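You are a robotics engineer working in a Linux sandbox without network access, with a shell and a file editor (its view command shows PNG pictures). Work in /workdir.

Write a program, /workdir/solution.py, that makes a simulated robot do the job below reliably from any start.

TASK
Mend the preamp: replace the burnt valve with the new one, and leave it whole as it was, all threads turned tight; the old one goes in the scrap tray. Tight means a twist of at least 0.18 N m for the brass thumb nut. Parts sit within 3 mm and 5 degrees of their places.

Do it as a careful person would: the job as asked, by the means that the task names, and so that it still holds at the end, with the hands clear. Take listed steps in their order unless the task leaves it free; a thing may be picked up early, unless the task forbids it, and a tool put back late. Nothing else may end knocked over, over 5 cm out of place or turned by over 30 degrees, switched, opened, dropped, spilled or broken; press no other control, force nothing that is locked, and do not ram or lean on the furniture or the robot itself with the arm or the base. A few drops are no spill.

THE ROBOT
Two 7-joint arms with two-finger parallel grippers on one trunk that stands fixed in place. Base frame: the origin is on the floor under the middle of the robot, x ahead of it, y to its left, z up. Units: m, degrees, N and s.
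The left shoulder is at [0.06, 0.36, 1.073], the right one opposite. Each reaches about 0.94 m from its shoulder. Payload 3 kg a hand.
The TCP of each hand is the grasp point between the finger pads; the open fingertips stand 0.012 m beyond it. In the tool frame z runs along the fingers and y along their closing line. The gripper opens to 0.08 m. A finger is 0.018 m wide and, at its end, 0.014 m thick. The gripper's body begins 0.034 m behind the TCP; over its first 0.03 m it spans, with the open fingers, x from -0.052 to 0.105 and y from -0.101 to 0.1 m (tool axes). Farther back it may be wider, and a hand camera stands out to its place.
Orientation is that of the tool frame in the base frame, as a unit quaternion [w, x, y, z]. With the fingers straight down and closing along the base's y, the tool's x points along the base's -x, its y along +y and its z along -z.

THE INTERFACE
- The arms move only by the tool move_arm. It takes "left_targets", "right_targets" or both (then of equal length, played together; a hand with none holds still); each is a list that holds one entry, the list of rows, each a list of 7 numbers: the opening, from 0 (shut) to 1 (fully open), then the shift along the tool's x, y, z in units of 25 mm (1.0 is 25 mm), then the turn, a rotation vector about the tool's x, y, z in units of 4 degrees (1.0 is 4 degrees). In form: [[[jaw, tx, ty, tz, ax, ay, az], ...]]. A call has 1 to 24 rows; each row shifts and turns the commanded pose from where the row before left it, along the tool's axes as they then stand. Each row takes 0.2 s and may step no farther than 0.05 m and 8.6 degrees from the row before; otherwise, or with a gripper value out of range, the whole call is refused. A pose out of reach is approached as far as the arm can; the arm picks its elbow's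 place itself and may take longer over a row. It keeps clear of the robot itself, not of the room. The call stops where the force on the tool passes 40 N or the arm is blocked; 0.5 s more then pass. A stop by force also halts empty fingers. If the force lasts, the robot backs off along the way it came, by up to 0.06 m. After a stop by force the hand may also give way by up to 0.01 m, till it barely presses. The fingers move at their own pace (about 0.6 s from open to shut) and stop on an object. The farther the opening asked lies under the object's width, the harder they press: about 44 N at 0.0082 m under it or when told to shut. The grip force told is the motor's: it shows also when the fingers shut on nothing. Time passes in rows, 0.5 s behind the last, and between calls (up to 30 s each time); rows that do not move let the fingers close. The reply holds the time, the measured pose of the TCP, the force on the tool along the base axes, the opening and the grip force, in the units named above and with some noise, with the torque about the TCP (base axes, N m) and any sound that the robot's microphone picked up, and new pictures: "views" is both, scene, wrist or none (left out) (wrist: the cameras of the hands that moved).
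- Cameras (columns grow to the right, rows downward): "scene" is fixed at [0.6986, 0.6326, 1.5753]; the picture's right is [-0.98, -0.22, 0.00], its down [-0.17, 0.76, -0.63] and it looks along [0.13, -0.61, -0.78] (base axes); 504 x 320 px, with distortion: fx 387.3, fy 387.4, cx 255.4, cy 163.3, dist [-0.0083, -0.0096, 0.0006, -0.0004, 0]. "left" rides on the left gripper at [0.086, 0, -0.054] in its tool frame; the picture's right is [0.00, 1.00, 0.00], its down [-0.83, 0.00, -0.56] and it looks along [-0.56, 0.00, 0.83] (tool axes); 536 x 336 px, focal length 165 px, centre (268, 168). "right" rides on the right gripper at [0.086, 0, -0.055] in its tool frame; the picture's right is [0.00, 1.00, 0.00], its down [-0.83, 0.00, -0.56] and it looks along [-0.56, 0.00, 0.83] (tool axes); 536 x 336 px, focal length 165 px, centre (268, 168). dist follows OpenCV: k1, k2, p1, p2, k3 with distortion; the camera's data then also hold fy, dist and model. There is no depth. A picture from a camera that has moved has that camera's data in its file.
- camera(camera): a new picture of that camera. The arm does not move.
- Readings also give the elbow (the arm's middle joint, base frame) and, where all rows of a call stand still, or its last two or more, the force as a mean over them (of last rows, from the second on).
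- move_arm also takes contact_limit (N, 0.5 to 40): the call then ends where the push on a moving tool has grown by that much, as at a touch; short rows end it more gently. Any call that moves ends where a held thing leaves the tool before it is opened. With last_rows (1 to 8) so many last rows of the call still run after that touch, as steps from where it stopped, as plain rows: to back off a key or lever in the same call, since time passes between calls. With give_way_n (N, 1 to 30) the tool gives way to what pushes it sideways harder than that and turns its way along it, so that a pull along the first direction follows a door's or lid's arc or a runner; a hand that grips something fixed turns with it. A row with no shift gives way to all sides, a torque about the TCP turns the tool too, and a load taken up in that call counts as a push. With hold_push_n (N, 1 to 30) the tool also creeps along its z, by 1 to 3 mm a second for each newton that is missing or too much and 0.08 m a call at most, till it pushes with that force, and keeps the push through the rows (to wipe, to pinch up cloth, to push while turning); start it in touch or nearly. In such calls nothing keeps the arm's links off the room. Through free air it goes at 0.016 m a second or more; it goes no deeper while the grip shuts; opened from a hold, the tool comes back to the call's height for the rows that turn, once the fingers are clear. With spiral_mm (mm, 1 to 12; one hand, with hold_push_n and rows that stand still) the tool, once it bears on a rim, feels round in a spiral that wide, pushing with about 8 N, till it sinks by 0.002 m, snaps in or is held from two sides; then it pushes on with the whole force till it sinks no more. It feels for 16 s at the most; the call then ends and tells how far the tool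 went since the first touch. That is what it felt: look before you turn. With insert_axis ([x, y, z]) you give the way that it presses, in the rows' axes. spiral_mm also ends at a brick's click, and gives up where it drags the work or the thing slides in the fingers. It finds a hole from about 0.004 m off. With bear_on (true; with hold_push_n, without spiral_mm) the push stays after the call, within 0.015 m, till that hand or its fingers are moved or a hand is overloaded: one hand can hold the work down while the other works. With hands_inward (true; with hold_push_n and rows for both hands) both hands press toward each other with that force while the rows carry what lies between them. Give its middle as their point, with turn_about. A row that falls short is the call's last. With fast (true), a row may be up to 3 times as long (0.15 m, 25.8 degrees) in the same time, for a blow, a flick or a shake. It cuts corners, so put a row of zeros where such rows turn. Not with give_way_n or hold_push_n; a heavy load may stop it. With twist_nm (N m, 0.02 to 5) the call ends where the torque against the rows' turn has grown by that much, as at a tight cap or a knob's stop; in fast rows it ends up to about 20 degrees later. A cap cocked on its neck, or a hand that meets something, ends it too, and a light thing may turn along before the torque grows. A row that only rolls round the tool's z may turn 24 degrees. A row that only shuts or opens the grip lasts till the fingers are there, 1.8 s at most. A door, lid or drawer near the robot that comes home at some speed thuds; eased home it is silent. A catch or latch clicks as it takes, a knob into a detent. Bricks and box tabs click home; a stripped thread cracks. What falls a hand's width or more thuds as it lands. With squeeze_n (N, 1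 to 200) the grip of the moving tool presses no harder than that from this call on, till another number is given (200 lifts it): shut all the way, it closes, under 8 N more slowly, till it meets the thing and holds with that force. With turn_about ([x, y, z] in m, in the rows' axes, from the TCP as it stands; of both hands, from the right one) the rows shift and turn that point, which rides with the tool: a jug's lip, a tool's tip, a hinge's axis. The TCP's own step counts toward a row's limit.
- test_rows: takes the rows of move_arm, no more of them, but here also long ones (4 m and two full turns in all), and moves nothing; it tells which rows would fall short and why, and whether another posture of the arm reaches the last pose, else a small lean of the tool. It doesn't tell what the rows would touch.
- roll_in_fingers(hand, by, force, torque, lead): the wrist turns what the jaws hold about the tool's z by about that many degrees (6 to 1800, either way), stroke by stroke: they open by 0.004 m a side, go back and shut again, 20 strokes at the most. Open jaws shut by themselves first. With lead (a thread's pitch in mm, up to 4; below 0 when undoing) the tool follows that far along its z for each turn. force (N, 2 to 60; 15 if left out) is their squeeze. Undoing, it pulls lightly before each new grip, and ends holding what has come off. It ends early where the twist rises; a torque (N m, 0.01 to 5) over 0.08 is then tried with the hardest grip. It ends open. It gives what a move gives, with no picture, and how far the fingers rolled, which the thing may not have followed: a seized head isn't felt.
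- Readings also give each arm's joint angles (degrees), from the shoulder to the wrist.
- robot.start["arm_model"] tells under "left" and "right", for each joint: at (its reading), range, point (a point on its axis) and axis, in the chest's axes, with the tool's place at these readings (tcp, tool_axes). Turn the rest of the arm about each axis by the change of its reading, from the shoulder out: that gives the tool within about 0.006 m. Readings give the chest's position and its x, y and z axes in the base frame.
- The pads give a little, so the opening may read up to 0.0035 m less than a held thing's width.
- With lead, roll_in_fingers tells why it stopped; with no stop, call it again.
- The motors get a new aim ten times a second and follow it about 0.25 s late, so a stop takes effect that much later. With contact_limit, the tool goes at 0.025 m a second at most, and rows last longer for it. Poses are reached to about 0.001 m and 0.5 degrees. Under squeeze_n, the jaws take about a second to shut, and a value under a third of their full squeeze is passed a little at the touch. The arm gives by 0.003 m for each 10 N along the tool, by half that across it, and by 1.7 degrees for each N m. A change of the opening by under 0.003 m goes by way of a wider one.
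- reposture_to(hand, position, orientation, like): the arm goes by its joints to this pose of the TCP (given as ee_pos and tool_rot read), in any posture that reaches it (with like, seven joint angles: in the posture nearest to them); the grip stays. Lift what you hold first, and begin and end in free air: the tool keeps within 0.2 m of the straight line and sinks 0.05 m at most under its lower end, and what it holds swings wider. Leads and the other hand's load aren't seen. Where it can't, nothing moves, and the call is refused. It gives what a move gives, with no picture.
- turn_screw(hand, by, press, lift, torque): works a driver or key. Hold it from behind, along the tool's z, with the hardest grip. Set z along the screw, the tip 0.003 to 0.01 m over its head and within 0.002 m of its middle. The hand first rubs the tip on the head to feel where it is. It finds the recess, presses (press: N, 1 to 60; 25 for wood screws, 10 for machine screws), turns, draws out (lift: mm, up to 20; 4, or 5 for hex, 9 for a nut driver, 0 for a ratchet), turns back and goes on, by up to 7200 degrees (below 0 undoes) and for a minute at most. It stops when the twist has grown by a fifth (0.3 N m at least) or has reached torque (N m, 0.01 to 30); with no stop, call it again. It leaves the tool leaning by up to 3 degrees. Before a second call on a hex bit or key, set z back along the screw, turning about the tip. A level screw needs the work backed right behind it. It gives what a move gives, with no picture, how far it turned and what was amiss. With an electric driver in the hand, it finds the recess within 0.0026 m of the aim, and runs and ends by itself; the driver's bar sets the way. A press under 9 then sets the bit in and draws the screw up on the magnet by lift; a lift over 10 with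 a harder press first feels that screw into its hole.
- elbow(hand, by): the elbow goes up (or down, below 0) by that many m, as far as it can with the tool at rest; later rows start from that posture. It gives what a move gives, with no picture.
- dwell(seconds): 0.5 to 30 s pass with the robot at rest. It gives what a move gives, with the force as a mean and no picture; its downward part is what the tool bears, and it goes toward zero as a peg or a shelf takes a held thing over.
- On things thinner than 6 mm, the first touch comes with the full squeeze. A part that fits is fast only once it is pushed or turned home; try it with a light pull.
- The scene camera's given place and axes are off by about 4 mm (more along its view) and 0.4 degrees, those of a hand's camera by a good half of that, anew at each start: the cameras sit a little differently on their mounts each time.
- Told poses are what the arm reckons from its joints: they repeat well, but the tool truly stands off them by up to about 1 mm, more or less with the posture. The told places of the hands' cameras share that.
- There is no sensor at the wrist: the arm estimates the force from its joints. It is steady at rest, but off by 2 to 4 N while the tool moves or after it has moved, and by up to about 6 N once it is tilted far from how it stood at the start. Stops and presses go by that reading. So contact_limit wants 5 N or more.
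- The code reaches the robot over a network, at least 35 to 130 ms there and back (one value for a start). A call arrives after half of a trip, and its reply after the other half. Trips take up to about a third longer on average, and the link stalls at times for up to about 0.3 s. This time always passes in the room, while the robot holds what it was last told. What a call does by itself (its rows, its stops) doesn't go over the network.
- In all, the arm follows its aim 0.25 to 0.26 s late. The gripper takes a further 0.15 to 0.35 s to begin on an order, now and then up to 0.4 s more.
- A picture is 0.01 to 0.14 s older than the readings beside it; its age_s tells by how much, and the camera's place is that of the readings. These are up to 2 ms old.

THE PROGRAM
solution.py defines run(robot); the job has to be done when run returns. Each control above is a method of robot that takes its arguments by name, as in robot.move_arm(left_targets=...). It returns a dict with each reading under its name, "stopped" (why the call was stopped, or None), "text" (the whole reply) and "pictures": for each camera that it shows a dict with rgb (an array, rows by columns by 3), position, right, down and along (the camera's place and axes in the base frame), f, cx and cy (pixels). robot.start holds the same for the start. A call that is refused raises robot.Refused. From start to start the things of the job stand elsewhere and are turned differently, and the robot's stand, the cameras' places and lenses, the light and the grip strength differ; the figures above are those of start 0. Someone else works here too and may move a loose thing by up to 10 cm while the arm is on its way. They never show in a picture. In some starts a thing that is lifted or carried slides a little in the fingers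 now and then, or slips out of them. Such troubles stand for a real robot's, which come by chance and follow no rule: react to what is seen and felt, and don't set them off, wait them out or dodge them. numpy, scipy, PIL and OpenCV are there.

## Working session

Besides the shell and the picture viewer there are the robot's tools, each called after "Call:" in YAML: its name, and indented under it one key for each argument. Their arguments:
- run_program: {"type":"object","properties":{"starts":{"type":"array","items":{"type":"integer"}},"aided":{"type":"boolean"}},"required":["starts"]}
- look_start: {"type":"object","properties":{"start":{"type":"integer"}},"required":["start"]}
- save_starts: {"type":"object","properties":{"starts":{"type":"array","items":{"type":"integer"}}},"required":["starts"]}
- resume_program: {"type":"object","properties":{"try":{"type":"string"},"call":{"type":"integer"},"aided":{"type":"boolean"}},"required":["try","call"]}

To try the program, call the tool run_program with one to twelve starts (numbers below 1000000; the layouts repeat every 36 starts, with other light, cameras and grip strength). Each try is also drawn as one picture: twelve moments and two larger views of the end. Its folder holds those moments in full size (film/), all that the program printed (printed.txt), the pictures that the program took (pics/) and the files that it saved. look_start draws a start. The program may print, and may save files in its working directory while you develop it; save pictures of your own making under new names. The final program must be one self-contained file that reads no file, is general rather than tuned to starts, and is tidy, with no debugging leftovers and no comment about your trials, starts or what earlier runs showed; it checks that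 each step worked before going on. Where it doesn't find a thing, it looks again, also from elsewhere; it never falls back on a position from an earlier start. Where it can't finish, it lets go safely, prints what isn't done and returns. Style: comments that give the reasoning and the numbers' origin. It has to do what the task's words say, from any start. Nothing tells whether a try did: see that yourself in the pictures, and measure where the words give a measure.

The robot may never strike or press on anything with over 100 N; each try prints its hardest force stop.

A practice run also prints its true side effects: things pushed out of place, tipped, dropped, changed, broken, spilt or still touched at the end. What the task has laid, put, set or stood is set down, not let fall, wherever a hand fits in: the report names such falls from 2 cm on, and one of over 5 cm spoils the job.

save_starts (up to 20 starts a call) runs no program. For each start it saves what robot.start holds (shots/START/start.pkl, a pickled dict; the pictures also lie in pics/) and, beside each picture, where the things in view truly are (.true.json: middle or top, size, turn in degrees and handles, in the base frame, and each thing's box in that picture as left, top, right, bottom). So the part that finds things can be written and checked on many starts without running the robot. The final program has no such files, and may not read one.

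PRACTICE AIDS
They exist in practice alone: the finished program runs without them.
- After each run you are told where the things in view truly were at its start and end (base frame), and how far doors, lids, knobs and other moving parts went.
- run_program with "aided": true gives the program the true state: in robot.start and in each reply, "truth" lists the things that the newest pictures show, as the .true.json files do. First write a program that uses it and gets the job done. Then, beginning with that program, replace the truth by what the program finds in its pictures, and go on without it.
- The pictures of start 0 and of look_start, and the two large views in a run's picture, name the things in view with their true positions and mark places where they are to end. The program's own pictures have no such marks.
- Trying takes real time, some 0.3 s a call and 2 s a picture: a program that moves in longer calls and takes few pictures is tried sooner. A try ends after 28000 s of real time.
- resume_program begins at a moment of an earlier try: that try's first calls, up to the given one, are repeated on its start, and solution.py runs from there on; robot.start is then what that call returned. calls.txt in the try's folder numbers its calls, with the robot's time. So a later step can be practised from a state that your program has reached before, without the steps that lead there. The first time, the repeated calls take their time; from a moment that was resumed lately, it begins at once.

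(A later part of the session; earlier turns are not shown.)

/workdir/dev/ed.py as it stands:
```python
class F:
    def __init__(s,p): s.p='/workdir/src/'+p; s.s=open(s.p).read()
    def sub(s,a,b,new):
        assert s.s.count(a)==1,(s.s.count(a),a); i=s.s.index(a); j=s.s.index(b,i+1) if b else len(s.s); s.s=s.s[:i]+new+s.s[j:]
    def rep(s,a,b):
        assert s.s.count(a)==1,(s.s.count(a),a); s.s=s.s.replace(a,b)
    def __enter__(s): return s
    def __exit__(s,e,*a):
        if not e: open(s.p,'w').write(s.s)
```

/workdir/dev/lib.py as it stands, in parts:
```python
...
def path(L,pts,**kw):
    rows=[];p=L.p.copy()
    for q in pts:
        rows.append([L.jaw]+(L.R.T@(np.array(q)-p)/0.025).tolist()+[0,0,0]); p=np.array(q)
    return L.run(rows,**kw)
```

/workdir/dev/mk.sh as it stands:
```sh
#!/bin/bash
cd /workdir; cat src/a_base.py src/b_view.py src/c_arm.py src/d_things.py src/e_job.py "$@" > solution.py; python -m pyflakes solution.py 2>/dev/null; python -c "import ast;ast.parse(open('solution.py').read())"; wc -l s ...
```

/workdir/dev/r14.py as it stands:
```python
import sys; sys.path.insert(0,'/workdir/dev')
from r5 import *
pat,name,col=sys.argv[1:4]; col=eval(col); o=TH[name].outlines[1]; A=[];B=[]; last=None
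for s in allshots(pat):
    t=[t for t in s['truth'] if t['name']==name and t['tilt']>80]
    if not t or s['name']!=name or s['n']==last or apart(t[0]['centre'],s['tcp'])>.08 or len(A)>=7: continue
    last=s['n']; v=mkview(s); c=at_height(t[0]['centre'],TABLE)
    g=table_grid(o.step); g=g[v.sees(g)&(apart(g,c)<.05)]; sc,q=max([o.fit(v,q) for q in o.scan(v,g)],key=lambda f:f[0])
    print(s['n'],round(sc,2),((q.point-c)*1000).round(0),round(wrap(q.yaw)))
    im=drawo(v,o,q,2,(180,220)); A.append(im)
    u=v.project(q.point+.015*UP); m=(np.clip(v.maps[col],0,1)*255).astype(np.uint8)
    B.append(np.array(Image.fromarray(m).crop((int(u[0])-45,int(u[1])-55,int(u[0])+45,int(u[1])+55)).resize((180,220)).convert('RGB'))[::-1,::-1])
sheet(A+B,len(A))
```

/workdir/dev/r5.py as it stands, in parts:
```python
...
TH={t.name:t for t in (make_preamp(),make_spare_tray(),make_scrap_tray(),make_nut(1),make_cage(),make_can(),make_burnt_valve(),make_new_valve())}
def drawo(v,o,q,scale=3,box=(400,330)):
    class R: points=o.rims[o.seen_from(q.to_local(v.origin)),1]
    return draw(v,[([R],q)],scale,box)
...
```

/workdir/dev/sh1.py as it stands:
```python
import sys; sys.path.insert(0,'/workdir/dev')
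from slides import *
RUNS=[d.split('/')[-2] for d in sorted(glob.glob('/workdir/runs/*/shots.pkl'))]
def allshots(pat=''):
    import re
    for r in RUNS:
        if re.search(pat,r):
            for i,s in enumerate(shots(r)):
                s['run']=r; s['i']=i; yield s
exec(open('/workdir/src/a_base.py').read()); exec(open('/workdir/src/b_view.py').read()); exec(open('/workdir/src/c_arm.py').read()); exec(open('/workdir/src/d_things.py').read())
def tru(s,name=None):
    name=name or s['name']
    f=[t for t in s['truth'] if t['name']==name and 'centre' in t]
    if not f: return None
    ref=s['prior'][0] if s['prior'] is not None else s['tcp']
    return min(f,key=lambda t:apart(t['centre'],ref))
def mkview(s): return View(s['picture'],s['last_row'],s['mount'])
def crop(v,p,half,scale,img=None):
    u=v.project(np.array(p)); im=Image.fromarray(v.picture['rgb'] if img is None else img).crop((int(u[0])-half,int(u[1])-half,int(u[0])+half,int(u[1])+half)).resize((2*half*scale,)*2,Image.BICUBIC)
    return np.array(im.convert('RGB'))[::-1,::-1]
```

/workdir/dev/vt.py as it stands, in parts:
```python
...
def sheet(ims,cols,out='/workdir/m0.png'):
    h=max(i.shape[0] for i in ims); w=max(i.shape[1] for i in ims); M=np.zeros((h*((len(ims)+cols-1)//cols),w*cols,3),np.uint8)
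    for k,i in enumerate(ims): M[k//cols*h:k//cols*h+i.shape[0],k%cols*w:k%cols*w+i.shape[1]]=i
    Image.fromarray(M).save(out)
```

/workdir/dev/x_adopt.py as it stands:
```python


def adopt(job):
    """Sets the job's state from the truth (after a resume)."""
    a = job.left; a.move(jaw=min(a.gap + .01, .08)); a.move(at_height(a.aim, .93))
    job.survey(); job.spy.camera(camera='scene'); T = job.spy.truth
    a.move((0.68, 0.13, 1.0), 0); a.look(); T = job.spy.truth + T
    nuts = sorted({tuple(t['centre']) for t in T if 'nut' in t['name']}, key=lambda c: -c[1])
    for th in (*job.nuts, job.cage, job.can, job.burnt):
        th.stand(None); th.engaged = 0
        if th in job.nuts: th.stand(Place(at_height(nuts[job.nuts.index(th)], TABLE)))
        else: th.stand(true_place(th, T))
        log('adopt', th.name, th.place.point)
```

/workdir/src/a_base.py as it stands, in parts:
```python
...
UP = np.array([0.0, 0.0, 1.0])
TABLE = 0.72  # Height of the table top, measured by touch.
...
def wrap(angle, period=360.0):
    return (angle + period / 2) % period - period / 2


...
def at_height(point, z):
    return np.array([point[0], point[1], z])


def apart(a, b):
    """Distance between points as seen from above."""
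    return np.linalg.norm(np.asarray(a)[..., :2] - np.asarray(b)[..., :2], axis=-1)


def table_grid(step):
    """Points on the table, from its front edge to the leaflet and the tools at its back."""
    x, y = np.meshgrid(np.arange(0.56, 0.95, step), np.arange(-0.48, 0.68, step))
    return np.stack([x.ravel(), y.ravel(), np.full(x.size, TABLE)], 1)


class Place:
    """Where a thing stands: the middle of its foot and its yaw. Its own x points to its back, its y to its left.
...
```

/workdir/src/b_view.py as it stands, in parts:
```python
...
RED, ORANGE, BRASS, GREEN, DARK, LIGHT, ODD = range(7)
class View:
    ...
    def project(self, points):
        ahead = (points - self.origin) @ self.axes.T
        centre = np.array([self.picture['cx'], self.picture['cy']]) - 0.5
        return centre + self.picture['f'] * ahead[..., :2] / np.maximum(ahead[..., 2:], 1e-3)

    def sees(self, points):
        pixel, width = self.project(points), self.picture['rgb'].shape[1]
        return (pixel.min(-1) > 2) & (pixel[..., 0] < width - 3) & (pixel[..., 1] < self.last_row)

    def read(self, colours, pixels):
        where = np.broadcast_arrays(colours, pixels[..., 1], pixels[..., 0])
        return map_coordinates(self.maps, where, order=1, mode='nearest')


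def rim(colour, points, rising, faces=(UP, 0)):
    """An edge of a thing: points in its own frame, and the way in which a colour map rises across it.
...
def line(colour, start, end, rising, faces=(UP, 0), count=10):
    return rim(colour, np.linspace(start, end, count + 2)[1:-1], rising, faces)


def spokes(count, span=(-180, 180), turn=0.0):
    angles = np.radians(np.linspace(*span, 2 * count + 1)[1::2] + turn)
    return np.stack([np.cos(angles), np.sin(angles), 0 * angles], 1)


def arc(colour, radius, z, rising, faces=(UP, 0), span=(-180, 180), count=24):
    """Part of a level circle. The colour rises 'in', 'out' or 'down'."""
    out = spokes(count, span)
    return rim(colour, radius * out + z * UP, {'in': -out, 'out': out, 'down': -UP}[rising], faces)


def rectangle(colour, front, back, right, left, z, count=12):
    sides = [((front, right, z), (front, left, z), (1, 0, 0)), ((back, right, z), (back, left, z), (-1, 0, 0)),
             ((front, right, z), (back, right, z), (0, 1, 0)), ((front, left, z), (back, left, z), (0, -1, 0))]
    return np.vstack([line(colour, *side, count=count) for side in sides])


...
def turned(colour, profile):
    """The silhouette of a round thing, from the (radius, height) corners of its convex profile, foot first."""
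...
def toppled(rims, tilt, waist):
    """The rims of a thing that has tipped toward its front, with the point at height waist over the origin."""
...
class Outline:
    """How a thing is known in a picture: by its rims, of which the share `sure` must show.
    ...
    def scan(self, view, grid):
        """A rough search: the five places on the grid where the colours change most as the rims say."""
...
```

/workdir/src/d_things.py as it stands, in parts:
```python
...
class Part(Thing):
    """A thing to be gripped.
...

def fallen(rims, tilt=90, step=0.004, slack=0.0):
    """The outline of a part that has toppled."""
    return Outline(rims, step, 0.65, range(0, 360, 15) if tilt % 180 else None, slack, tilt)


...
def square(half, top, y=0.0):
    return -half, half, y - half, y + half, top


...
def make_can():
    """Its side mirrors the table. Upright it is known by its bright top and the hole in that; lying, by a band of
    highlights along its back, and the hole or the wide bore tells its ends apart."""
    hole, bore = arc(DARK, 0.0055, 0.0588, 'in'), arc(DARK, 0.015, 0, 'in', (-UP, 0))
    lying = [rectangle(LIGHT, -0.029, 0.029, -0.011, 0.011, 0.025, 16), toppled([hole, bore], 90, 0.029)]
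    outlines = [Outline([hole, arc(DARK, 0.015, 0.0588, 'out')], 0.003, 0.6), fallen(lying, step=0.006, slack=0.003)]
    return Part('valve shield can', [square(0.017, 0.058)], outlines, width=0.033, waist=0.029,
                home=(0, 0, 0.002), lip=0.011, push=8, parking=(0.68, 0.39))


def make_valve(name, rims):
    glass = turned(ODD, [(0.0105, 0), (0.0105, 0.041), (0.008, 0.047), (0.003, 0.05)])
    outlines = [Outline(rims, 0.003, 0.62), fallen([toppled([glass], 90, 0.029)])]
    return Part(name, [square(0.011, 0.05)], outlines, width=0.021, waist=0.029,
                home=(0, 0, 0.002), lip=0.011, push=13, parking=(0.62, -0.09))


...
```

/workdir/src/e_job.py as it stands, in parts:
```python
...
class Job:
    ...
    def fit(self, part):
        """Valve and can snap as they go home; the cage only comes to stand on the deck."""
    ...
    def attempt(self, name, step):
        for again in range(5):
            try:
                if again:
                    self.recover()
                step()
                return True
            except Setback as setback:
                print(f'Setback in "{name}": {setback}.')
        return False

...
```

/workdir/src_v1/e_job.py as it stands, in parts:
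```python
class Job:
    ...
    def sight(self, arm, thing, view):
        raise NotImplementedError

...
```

```bash
cd /workdir && python dev/sum.py 038 sf; cat dev/r1.py | head -60; time python dev/r14.py 037 'new valve' GREEN
```

```text
038_start41
   pre:.82(-0.7,-1.8) tra:.68(-1.4,1.5) tra:.98(-1.5,-5.4) pre:.68(-2.,-0.) pre:.96(0.,-0.5) pre:.94(-0.8,-0.1) pre:.96(-0.5,0.3) pre:.96(-0.7,-0.1) pre:.94(-0.6,0.) val:.95(-0.2,-2.1) tra:.92(2.2,-2.6) tra:.75(-0.1,0.9) pre:.89(-0.6,-0.1) can:.98(-0.3,0.5) pre:.97(-0.4,-0.2) cag:.81(0.5,-0.5) pre:.74(-0.7,-0.1) pre:.96(-0.8,0.1) nut:.96(0.6,0.2) stu:.75(-0.9,-1.3) pre:.96(0.4,-0.1) pre:.95(-0.8,0.) nut:.0(1.5,0.5) stu:.88(-1.6,-0.) pre:.96(0.1,0.1)
   224 push13 SPIRAL z0.8166->0.8066 dxy-0.4,0.1 snap |   250 push8 z0.8067->0.8066 dxy0.0,0.0 snap |   276 push6 z0.8196->0.8195 dxy-0.1,0.0  |   308 push5 SPIRAL z0.8067->0.8026 dxy0.5,1.6  |   386 push5 z0.8037->0.8037 dxy0.0,0.0  |
038_start81
   pre:.79(-0.1,-3.8) tra:.62(-0.,-3.3) tra:.95(2.3,-3.7) pre:.69(-0.6,-4.3) pre:.96(-0.6,-1.5) pre:.96(-0.3,-1.3) pre:.96(-0.1,-1.4) pre:.94(-0.2,-1.5) pre:.93(-0.4,-1.1) val:.0(1.7,0.2) tra:.95(1.5,3.2) tra:.95(2.1,3.3) tra:.81(-1.2,-0.9) pre:.93(-0.3,-1.1) can:.0(-0.,-0.4) pre:.97(-0.2,-1.2) cag:.91(0.,-0.9) pre:.74(-0.2,-1.4) pre:.97(-0.2,-1.3) nut:.98(0.5,0.) stu:.0(-1.5,-1.8) pre:.96(-0.5,-1.5) pre:.96(-0.5,-0.7) nut:.0(0.4,-0.4) stu:.0(-2.1,-0.1) pre:.96(-0.4,-0.9)
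   231 push13 SPIRAL z0.8148->0.8058 dxy-0.5,0.3 snap |   258 push8 z0.8068->0.8068 dxy0.0,0.0 snap |   281 push6 z0.8206->0.8206 dxy0.0,0.0  |   313 push5 z0.8023->0.8023 dxy0.0,0.0  |   392 push5 SPIRAL z0.8073->0.8029 dxy0.3,1.5  |
038_start82
   pre:.77(-4.8,1.8) tra:.67(-4.,2.2) tra:.8(-5.7,4.2) pre:.69(-3.8,0.5) pre:.97(-1.2,-0.) pre:.97(-0.6,-0.1) pre:.97(-0.8,0.1) pre:.94(-1.1,-0.1) pre:.94(-1.1,0.1) val:.0(1.4,2.4) tra:.9(2.9,2.) tra:.95(2.4,2.3) tra:.76(-0.5,-0.6) pre:.94(-1.1,0.) pre:.92(-1.2,-0.1) can:.0(0.2,-0.1) pre:.99(-0.9,-0.) cag:.83(-0.3,-0.3) pre:.74(-0.9,-0.) pre:.97(-1.1,-0.1) nut:.96(0.,-0.1) stu:.88(-1.3,-0.4) pre:.96(-1.2,-0.) pre:.96(-1.4,0.1) nut:.0(-0.3,0.4) stu:.88(-2.8,-0.4) pre:.96(-0.8,-0.1)
   218 push13 z0.8122->0.8083 dxy0.2,0.2  |   229 push13 SPIRAL z0.8136->0.8068 dxy-0.1,0.1 snap |   254 push8 z0.8069->0.8069 dxy0.0,0.0 snap |   277 push6 z0.8202->0.8201 dxy0.1,0.0  |   307 push5 z0.8021->0.8021 dxy0.1,0.0  |   384 push5 SPIRAL z0.807->0.8034 dxy1.0,0.4  |
import sys; sys.path.insert(0,'/workdir/dev')
from sh1 import *
def tplace(s,name=None):
    name=name or s['name']; t=tru(s,name)
    if t is None: return None
    c=np.array(t['centre']); yaw=t['yaw']+90
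    if name=='preamp': return Place(at_height(c-spin(yaw)@[0.033,-0.02,0],DECK),wrap(yaw))
    return Place(at_height(c,t['foot_top_z'][0]),wrap(yaw))
if __name__=='__main__':
  # mean profiles along local lines
  def prof(name,pts,colours,round_=False):
    out={c:[] for c in colours}
    for s in allshots('02[13]'):
        if s['name']!=name or s['i']<3 or s['side']!='left' and name!='burnt valve' and name!='scrap tray': continue
        p=tplace(s)
        if p is None or s['tcp'][2]-p.point[2]<0.07: continue
        v=mkview(s)
        if round_: p.yaw=bearing(p.point-v.origin)
        for c in colours: out[c].append(v.sample(v.maps[c],p.to_base(pts)))
    for c in colours: print(name,c,len(out[c]),'\n',np.round(np.median(out[c],0),1))
  L=lambda a,b,n: np.linspace(a,b,n)
  print('valve near side z 0..50 step2'); prof('burnt valve',L((-.0105,0,0),(-.0105,0,.05),26),['dark'],True)
  print('valve across at z .02, -16..16 step 1'); prof('burnt valve',L((0,-.016,.016),(0,.016,.016),33),['dark'],True)
  print('valve across at z .036, -16..16 step 1'); prof('burnt valve',L((0,-.016,.038),(0,.016,.038),33),['dark'],True)
  print('can top across -22..22'); prof('valve shield can',L((0,-.022,.058),(0,.022,.058),45),['dark'],True); prof('valve shield can',L((-.022,0,.058),(.022,0,.058),45),['dark'],True)
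  print('nut top across -18..18'); prof('brass thumb nut',L((0,-.018,.016),(0,.018,.016),37),['dark','brass'],True); prof('brass thumb nut',L((-.022,0,.016),(.018,0,.016),41),['dark','brass'],True)
344 0.43 [-6. -7.  0.] 76
346 0.39 [-5. -3.  0.] 96
348 0.45 [-3. -5.  0.] 95
350 0.45 [-8. -1.  0.] 86
352 0.45 [-9.  5.  0.] -83
354 0.41 [-7. -3.  0.] 93
357 0.45 [-4. -4.  0.] 108
real	0m6.067s
user	0m5.348s
sys	0m0.257s
```

View /workdir/m0.png

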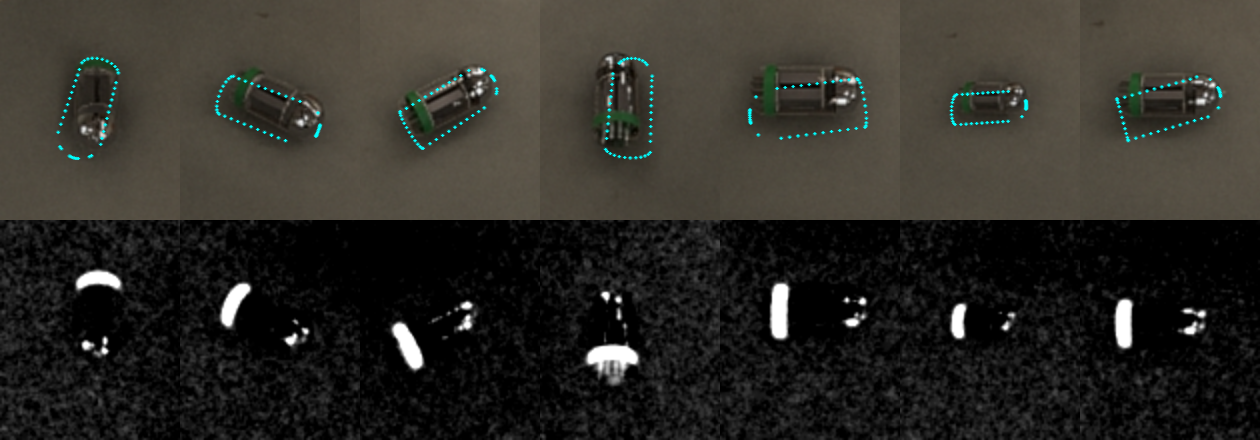

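```bash
cd /workdir && cat > dev/r17.py <<'E'
import sys; sys.path.insert(0,'/workdir/dev')
from r5 import *
name='new valve'; last=None; V=[]
for s in allshots('037'):
    t=[t for t in s['truth'] if t['name']==name and t['tilt']>80]
    if not t or s['name']!=name or s['n']==last or apart(t[0]['centre'],s['tcp'])>.08 or len(V)>=7: continue
    last=s['n']; V.append((mkview(s),np.array(t[0]['centre']),t[0]))
if __name__=='__main__':
    print(V[0][2])
    for k in (4,6,2,1):
        v,c,_=V[k]
        ys=np.arange(.034,-.034,-.002)
        for col in (GREEN,LIGHT,ODD):
            pts=np.stack([c[0]+0*ys,c[1]+ys,TABLE+(.021 if col==GREEN else .016)+0*ys],1)
            print(k,col,' '.join(f'{x:.1f}' for x in v.read(col,v.project(pts))))
    R=[]
    for col in (LIGHT,ODD,DARK):
        for v,c,_ in V:
            u=v.project(c); m=(np.clip(v.maps[col]*.5+(.5 if col==LIGHT else 0),0,1)*255).astype(np.uint8)
            R.append(np.array(Image.fromarray(m).crop((int(u[0])-40,int(u[1])-40,int(u[0])+40,int(u[1])+40)).resize((160,160)).convert('RGB'))[::-1,::-1])
    sheet(R,7)
E
python dev/r17.py
```

```text
{'name': 'new valve', 'centre': [0.66, 0.567, 0.731], 'size': [0.022, 0.022, 0.05], 'yaw': 0.0, 'tilt': 90, 'foot_top_z': [0.72, 0.742]}
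4 3 0.1 0.1 0.1 0.0 0.0 0.0 0.0 1.8 4.3 3.6 0.8 0.0 0.0 0.0 0.0 0.0 0.0 0.0 0.0 0.0 0.0 0.0 0.0 0.1 0.0 0.0 0.4 0.7 0.0 0.1 0.0 0.0 0.0 0.0
4 5 -0.7 -0.7 -0.9 -1.1 -1.6 -2.4 -2.7 -2.0 -1.9 -1.9 -1.4 -3.8 -3.8 -3.8 -3.9 -3.8 -3.8 -3.9 -3.9 -3.9 -1.0 -3.2 -4.0 -3.6 -1.3 -1.5 -1.2 -0.6 -1.9 -0.8 -0.4 -0.3 -0.2 -0.1
4 6 0.2 0.2 0.3 0.4 0.7 1.2 1.4 1.3 1.5 1.3 0.5 1.8 1.9 2.0 2.0 2.0 2.0 2.1 2.2 2.2 0.5 1.7 2.2 1.8 0.7 0.9 0.7 0.3 1.3 0.6 0.3 0.2 0.1 0.1
6 3 0.0 0.1 0.1 0.1 0.0 0.0 0.1 1.9 4.2 3.7 1.1 0.0 0.0 0.0 0.0 0.0 0.0 0.0 0.0 0.0 0.0 0.0 0.0 0.2 0.4 0.3 0.5 1.2 0.6 0.0 0.1 0.0 0.0 0.1
6 5 -0.6 -0.7 -0.9 -1.1 -1.4 -1.9 -1.9 -1.6 -1.7 -1.4 -1.0 -2.5 -2.7 -2.6 -2.5 -2.5 -2.5 -2.6 -2.6 -2.5 -1.6 -2.2 -2.3 -2.6 -1.8 -1.8 -0.9 -0.8 -1.1 -1.0 -0.1 -0.2 -0.2 -0.1
6 6 0.2 0.2 0.4 0.5 0.8 1.1 1.1 1.3 1.6 1.3 0.5 1.3 1.3 1.3 1.2 1.2 1.3 1.4 1.4 1.4 0.9 1.3 1.4 1.6 1.2 1.2 0.8 0.6 0.9 0.8 0.1 0.2 0.2 0.1
2 3 0.1 0.0 0.0 0.0 0.0 0.0 0.0 1.0 3.5 3.7 1.3 0.0 0.0 0.0 0.0 0.0 0.0 0.1 0.0 0.0 0.0 0.1 0.0 0.1 0.1 0.5 1.4 1.0 0.2 0.0 0.0 0.0 0.0 0.0
2 5 -0.7 -0.9 -1.1 -1.3 -1.4 -1.1 -2.0 -3.4 -2.3 -1.6 -0.9 -0.7 -1.9 -1.7 -1.8 -1.8 -1.9 -2.0 -2.1 -2.1 -2.4 -1.4 -2.6 -3.7 -2.4 -1.2 -0.8 -0.7 -0.5 -0.5 -0.1 0.0 0.1 0.2
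2 6 0.4 0.5 0.7 0.8 0.9 0.7 1.3 2.0 1.8 1.6 0.9 0.4 1.1 1.0 1.1 1.1 1.2 1.2 1.3 1.4 1.6 1.0 1.7 2.3 1.8 1.0 0.8 0.7 0.7 0.6 0.2 0.1 0.0 0.0
1 3 0.1 0.1 0.1 0.0 0.1 0.1 0.5 2.8 4.3 2.7 0.5 0.0 0.0 0.0 0.0 0.0 0.0 0.0 0.0 0.0 0.0 0.0 0.0 0.0 0.0 0.1 0.0 0.7 0.6 0.0 0.1 0.2 0.0 0.0
1 5 -0.3 -0.5 -0.6 -0.7 -1.1 -1.3 -1.6 -1.9 -1.6 -0.0 -1.2 -2.3 -2.9 -3.0 -3.1 -3.2 -3.2 -3.0 -3.1 -1.8 -0.3 -2.0 -2.1 -1.7 -2.0 -1.3 -1.0 -0.2 -0.5 -1.3 -0.5 -0.4 -0.4 -0.2
1 6 0.0 0.1 0.3 0.3 0.6 0.8 1.4 1.8 1.3 0.5 0.7 1.3 1.5 1.5 1.6 1.6 1.7 1.7 1.8 1.0 0.6 1.2 1.3 1.1 1.3 0.9 0.7 0.8 0.8 0.9 0.4 0.4 0.3 0.2
```

View /workdir/m0.png

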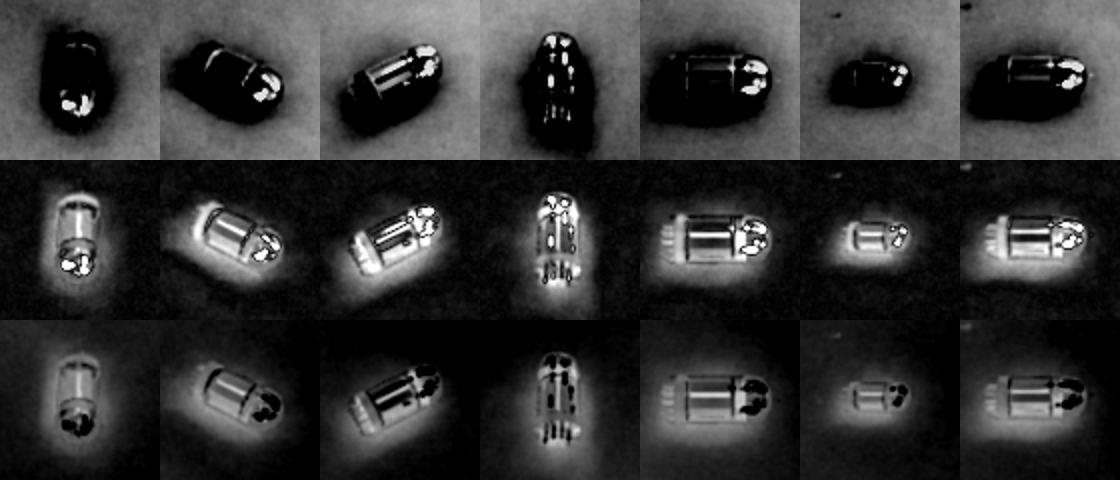

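```bash
cd /workdir && cat > dev/r18.py <<'E'
import os; os.environ['OMP_NUM_THREADS']=os.environ['OPENBLAS_NUM_THREADS']='1'
import sys; sys.path.insert(0,'/workdir/dev')
from r17 import *
def band(colour, radius, low, high):
    out = spokes(24)
    edges = [rim(colour, radius * out + z * UP, way * UP, (out, 0)) for z, way in ((low, 1), (high, -1))]
    return np.vstack([*edges, turned(colour, [(radius, low), (radius, high)])[48:]])
B=band(GREEN,.011,.005,.011)
def shifted(r,dx): r=r.copy(); r[:,1,0]+=dx; return r
O={'band':fallen([toppled([B],90,.029)]),
 'b+odd':fallen([toppled([B,turned(ODD,[(.0105,.041),(.008,.047),(.003,.05)])[24:]],90,.029)]),
 'b+light6':fallen([toppled([B],90,.029),shifted(arc(LIGHT,.006,.016,'in',count=12),-.014)]),
 'b+light6s':fallen([toppled([B],90,.029),shifted(arc(LIGHT,.006,.016,'in',count=12),-.014)],slack=.002),
 'b+anode':fallen([toppled([B],90,.029),rectangle(DARK,-.004,.014,-.005,.005,.015,4)],slack=.002),
 'b+dark':fallen([toppled([B,turned(DARK,[(.0105,.012),(.0105,.041),(.008,.047),(.003,.05)])[24:]],90,.029)]),
 'b+darks':fallen([toppled([B,turned(DARK,[(.0105,.012),(.0105,.041),(.008,.047),(.003,.05)])[24:]],90,.029)],slack=.002),
}
for k,o in O.items():
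    out=[]
    for v,c,_ in V:
        c=at_height(c,TABLE); g=table_grid(o.step); g=g[v.sees(g)&(apart(g,c)<.12)]; F=[o.fit(v,q) for q in o.scan(v,g)]; sc,q=max(F,key=lambda f:f[0])
        flip=o.fit(v,Place(c+[0,.0385,0],-90,90))[0]; right=o.fit(v,Place(c-[0,.004,0],90,90))[0]
        out.append(f"{sc:.2f}({right:.2f}/{flip:.2f})e{apart(q.point,c-[0,.004,0])*1000:.0f}y{wrap(q.yaw-90):.0f}")
    print(k,*out)
E
python dev/r18.py
```

```text
band 0.90(0.90/0.90)e43y-179 0.90(0.90/0.90)e42y178 0.83(0.83/0.83)e42y-175 0.93(0.90/0.93)e1y-1 0.77(0.70/0.73)e1y2 1.00(0.96/0.96)e0y-2 0.90(0.90/0.90)e42y179
b+odd 0.71(0.73/0.71)e43y-179 0.93(0.93/0.68)e1y-0 0.72(0.85/0.60)e4y8 0.88(0.95/0.67)e1y-2 0.74(0.78/0.55)e1y-1 0.97(0.97/0.71)e1y-0 0.83(0.76/0.68)e1y1
b+light6 0.88(0.88/0.64)e1y1 0.79(0.81/0.64)e1y-1 0.83(0.83/0.60)e1y1 0.76(0.79/0.67)e1y0 0.76(0.81/0.52)e1y2 0.82(0.85/0.68)e1y-2 0.71(0.81/0.64)e1y2
b+light6s 0.90(0.95/0.67)e1y1 0.86(0.88/0.67)e1y-1 0.83(0.86/0.67)e2y3 0.86(0.83/0.67)e1y-1 0.93(0.93/0.71)e1y2 0.85(0.85/0.68)e1y-1 0.90(0.79/0.69)e1y2
b+anode 0.66(0.61/0.61)e5y14 0.83(0.78/0.61)e5y11 0.78(0.78/0.63)e0y-1 0.80(0.75/0.74)e4y-7 0.70(0.70/0.65)e2y-5 0.66(0.73/0.61)e1y-2 0.72(0.72/0.63)e1y-5
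b+dark 0.48(0.48/0.48)e43y-179 0.48(0.65/0.48)e42y178 0.45(0.61/0.45)e42y-176 0.73(0.73/0.50)e1y0 0.68(0.66/0.41)e1y0 0.73(0.69/0.53)e1y-0 0.64(0.61/0.46)e1y1
b+darks 0.50(0.56/0.50)e43y-179 0.53(0.77/0.50)e3y-14 0.64(0.64/0.50)e1y0 0.75(0.77/0.50)e1y0 0.82(0.82/0.54)e0y1 0.71(0.67/0.53)e1y-0 0.73(0.73/0.52)e1y0
```

```bash
cd /workdir && cat > dev/r19.py <<'E'
import os; os.environ['OMP_NUM_THREADS']=os.environ['OPENBLAS_NUM_THREADS']='1'
import sys; sys.path.insert(0,'/workdir/dev')
from r5 import *
name='new valve'; last=None; V=[]
for s in allshots('0[23]'):
    t=[t for t in s['truth'] or [] if t['name']==name and t['tilt']<5 and abs(t['foot_top_z'][0]-TABLE)<.002]
    if not t or s['held']==name or (s['run'],s['n'])==last or apart(t[0]['centre'],s['tcp'])>.2: continue
    last=(s['run'],s['n']); v=mkview(s)
    if v.sees(at_height(t[0]['centre'],TABLE)): V.append((v,at_height(t[0]['centre'],TABLE),last))
print(len(V),[x[2] for x in V])
def band(colour, radius, low, high):
    out = spokes(24)
    edges = [rim(colour, radius * out + z * UP, way * UP, (out, 0)) for z, way in ((low, 1), (high, -1))]
    return np.vstack([*edges, turned(colour, [(radius, low), (radius, high)])[48:]])
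B=band(GREEN,.011,.005,.011)
O={'old':TH[name].outlines[0],'band':Outline([B],.003,.6),'bands':Outline([B],.003,.6,slack=.002),'b+l':Outline([B,arc(LIGHT,.006,.046,'in',count=12)],.003,.6,slack=.002),
'b+odd':Outline([B,arc(ODD, 0.011, 0.041, 'in', span=(-130, 130),count=16)],.003,.6)}
for k,o in O.items():
    out=[]
    for v,c,_ in V[:12]:
        g=table_grid(o.step); g=g[v.sees(g)&(apart(g,c)<.12)]; F=[o.fit(v,q) for q in o.scan(v,g)]; sc,q=max(F,key=lambda f:f[0])
        out.append(f"{sc:.2f}e{apart(q.point,c)*1000:.0f}")
    print(k,*out)
o=O['b+l']; sheet([drawo(v,o,o.fit(v,Place(c))[1],3,(200,240)) for v,c,_ in V[:6]],6)
E
time python dev/r19.py
```

```text
7 [('025_start18', 16), ('025_start18', 20), ('025_start18', 24), ('025_start18', 28), ('025_start18', 32), ('025_start18', 36), ('025_start18', 38)]
old 0.49e4 0.82e1 0.47e107 0.71e1 0.59e5 0.68e1 0.74e2
band 0.82e1 0.57e0 0.00e53 0.00e95 0.00e78 0.00e109 0.57e0
bands 1.00e1 0.57e0 0.00e53 0.00e95 0.00e78 0.00e109 0.57e0
b+l 0.92e1 0.42e1 0.12e105 0.53e0 0.00e96 0.00e118 0.42e0
b+odd 0.68e1 0.66e0 0.40e0 0.64e0 0.43e1 0.26e2 0.64e0<string>:152: RuntimeWarning: invalid value encountered in divide

real	0m7.369s
user	0m5.656s
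sys	0m0.700s
```

View /workdir/m0.png

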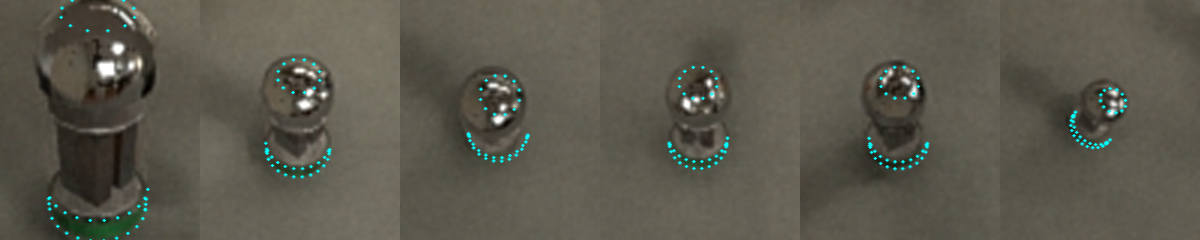

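```bash
cd /workdir && cp -r src src_v4 && cat > /tmp/p.py <<'E'
import sys; sys.path.insert(0,'/workdir/dev')
from ed import F
with F('b_view.py') if False else F('a_base.py') as f: pass
E
grep -n "def toppled" src/*.py; grep -n "def table_colour" src/*.py; cat >> dev/r19.py <<'E'
old=TH[name].outlines[0].rims
O={'old s1.5':Outline([old],.003,.6,slack=.0015),'old s2':Outline([old],.003,.6,slack=.002),'dome s2':Outline([arc(ODD, 0.011, 0.041, 'in')],.003,.6,slack=.002),
'dome dark':Outline([arc(DARK, 0.0112, 0.040, 'in'),arc(LIGHT,.006,.046,'in',count=12)],.003,.6,slack=.002),
'old+l':Outline([old,arc(LIGHT,.006,.046,'in',count=12)],.003,.6,slack=.002)}
for k,o in O.items():
    out=[]
    for v,c,_ in V[:12]:
        g=table_grid(o.step); g=g[v.sees(g)&(apart(g,c)<.12)]; F=[o.fit(v,q) for q in o.scan(v,g)]; sc,q=max(F,key=lambda f:f[0])
        out.append(f"{sc:.2f}e{apart(q.point,c)*1000:.0f}/{max([s for s,q in F if apart(q.point,c)>.02]+[0]):.2f}")
    print(k,*out)
E
python dev/r19.py 2>&1 | tail -5
```

```text
src/b_view.py:113:def toppled(rims, tilt, waist):
src/b_view.py:28:    def table_colour(self, rgb):
old s1.5 0.00e4/0.00 0.88e1/0.46 0.47e6/0.41 0.76e1/0.38 0.91e1/0.35 0.68e1/0.44 0.82e1/0.38
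old s2 0.00e4/0.00 0.82e1/0.55 0.56e107/0.56 0.50e79/0.50 0.74e1/0.44 0.68e1/0.44 0.68e2/0.41
dome s2 0.00e111/0.00 0.54e80/0.54 0.67e0/0.62 0.54e79/0.54 0.58e6/0.00 0.62e18/0.50 0.54e18/0.46
dome dark 0.00e71/0.00 0.56e7/0.42 0.50e0/0.36 0.28e14/0.22 0.67e8/0.31 0.44e6/0.36 0.47e6/0.39
old+l 0.00e80/0.00 0.63e1/0.44 0.48e6/0.39 0.41e5/0.35 0.72e1/0.46 0.48e1/0.41 0.41e97/0.41
```

```bash
cd /workdir && cat > /tmp/p.py <<'E'
import sys; sys.path.insert(0,'/workdir/dev')
from ed import F
with F('b_view.py') as f:
    f.rep('''def toppled(rims''','''def stripe(colour, radius, low, high):
    """A band round a cylinder: its two edges, and its ends where it passes out of sight."""
    out = spokes(24)
    edges = [rim(colour, radius * out + z * UP, way * UP, (out, 0)) for z, way in ((low, 1), (high, -1))]
    return np.vstack([*edges, turned(colour, [(radius, low), (radius, high)])[2 * len(out):]])


def toppled(rims''')
with F('d_things.py') as f:
    f.rep('''def fallen(rims, tilt=90, step=0.004, slack=0.0):''','''def fallen(rims, tilt=90, step=0.004, sure=0.65, slack=0.0):''')
    f.rep('''Outline(rims, step, 0.65, range(0, 360, 15)''','''Outline(rims, step, sure, range(0, 360, 15)''')
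    f.rep('''    outlines = [Outline([hole, arc(DARK, 0.015, 0.0588, 'out')], 0.003, 0.6), fallen(lying, step=0.006, slack=0.003)]
''','''    outlines = [Outline([hole, arc(DARK, 0.015, 0.0588, 'out')], 0.003, 0.6),
                fallen(lying, step=0.006, sure=0.55, slack=0.003)]
''')
    f.sub('def make_valve(',None,'''def make_valve(name, outlines):
    return Part(name, [square(0.011, 0.05)], outlines, width=0.021, waist=0.029,
                home=(0, 0, 0.002), lip=0.011, push=13, parking=(0.62, -0.09))


def make_burnt_valve():
    """A white dome on a dark body."""
    rims = [arc(DARK, 0.0105, 0.0372, 'down', span=(110, 250), count=16)]
    for side in (1, -1):
        rims += [line(DARK, (0, side * 0.011, 0.012), (0, side * 0.011, 0.028), (0, -side, 0), count=8),
                 line(DARK, (0, side * 0.011, 0.034), (0, side * 0.01, 0.044), (0, side, 0), count=5)]
    glass = turned(ODD, [(0.0105, 0), (0.0105, 0.041), (0.008, 0.047), (0.003, 0.05)])
    return make_valve('burnt valve', [Outline(rims, 0.003, 0.62), fallen([toppled([glass], 90, 0.029)])])


def make_new_valve():
    """Clear glass. Upright, little shows but its mirrored dome and its foot; lying, a green band near the foot and
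    the glints on the dome."""
    rims = [arc(ODD, 0.011, 0.041, 'in', span=(-130, 130)), arc(ODD, 0.0105, 0.0, 'in', span=(120, 240), count=10)]
    glints = arc(LIGHT, 0.006, 0.016, 'in', count=12)
    glints[:, 1, 0] -= 0.014
    lying = [toppled([stripe(GREEN, 0.011, 0.005, 0.011)], 90, 0.029), glints]
    return make_valve('new valve', [Outline(rims, 0.003, 0.62, slack=0.0015), fallen(lying, sure=0.74, slack=0.002)])
''')
with F('e_job.py') as f:
    f.rep('''            except Setback as setback:
                print(f'Setback in''','''            except Exception as setback:  # Whatever went wrong, the hands must still be emptied.
                print(f'Setback in''')
E
python /tmp/p.py && sed -i 's/^TESTS = .*/TESTS = lambda j: [(j.can, -50, 25), (j.new, -50, 25)]/' dev/x9.py && dev/mk.sh dev/w_log.py dev/w_vis.py dev/x_adopt.py dev/x9.py
```

```text
1262 solution.py
```

Call:
resume_program:
  try: "029_start39"
  call: 127
  aided: true

```text
start 39: the program ran to its end; ended at 753 s after 226 calls; force stops 0; side effects: none; picture: runs/039_start39/film.png
truly, at the start (base frame, m): preamp middle [0.791, 0.095, 0.777], turned -111.0 degrees; valve cage middle [0.767, 0.126, 0.811], turned -111.0 degrees; new valve middle [0.805, 0.347, 0.75], turned -104.0 degrees; valve shield can middle [0.767, 0.126, 0.807], turned -111.0 degrees; brass thumb nut middle [0.79, 0.188, 0.787], turned -111.0 degrees; brass thumb nut middle [0.743, 0.065, 0.787], turned -111.0 degrees; scrap tray top [0.822, -0.145, 0.724], turned -91.0 degrees; preamp gain knob middle [0.717, 0.132, 0.747], turned to 47.0 degrees (shut 0.0, open 300.0); spare valve tray middle [0.805, 0.347, 0.729], turned -104.0 degrees; preamp bass knob middle [0.701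, 0.09, 0.747], turned to 65.0 degrees (shut 0.0, open 300.0); preamp level knob middle [0.685, 0.048, 0.747], turned to 83.0 degrees (shut 0.0, open 300.0); scrap tray middle [0.822, -0.145, 0.734], turned -91.0 degrees
truly, at the end (base frame, m): preamp middle [0.792, 0.096, 0.777], turned -111.0 degrees; valve cage middle [0.62, 0.125, 0.755], turned -90.0 degrees; new valve middle [0.615, -0.176, 0.745], turned 39.0 degrees; valve shield can middle [0.694, 0.399, 0.749], turned 19.0 degrees; brass thumb nut middle [0.618, 0.275, 0.728], turned 23.0 degrees; brass thumb nut middle [0.621, 0.375, 0.728], turned -159.0 degrees; burnt valve middle [0.619, -0.075, 0.745], turned -90.0 degrees; scrap tray top [0.822, -0.145, 0.724], turned -91.0 degrees; scrap tray middle [0.822, -0.145, 0.734], turned -91.0 degrees; preamp level knob middle [0.685, 0.048, 0.747], turned to 83.0 degrees (shut 0.0, open 300.0); preamp bass knob middle [0.701, 0.09, 0.747], turned to 65.0 degrees (shut 0.0, open 300.0); preamp gain knob middle [0.718, 0.132, 0.747], turned to 47.0 degrees (shut 0.0, open 300.0)
truly, parts that move: preamp gain knob turns from 0 (shut) to 300 (open) degrees: 47 at the start, 47 to 47 on the way, 47 at the end; preamp bass knob turns from 0 (shut) to 300 (open) degrees: 65 at the start, 65 to 65 on the way, 65 at the end; preamp level knob turns from 0 (shut) to 300 (open) degrees: 83 at the start, 83 to 83 on the way, 83 at the end
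topple valve shield can touched False gap 0.0323 released at 0.0236
    valve shield can [0.659, 0.563, 0.737] yaw 0.0 tilt 90 n 47
    valve shield can [0.66, 0.565, 0.769] yaw -11.0 tilt 1 n 100
    valve shield can [0.694, 0.399, 0.749] yaw 19.0 tilt 0 n 109
topple new valve touched False gap 0.0208 released at 0.0167
    new valve [0.658, 0.567, 0.731] yaw 0.0 tilt 90 n 141
    new valve [0.659, 0.559, 0.766] yaw 9.0 tilt 0 n 195
    new valve [0.615, -0.176, 0.745] yaw 39.0 tilt 0 n 226
```

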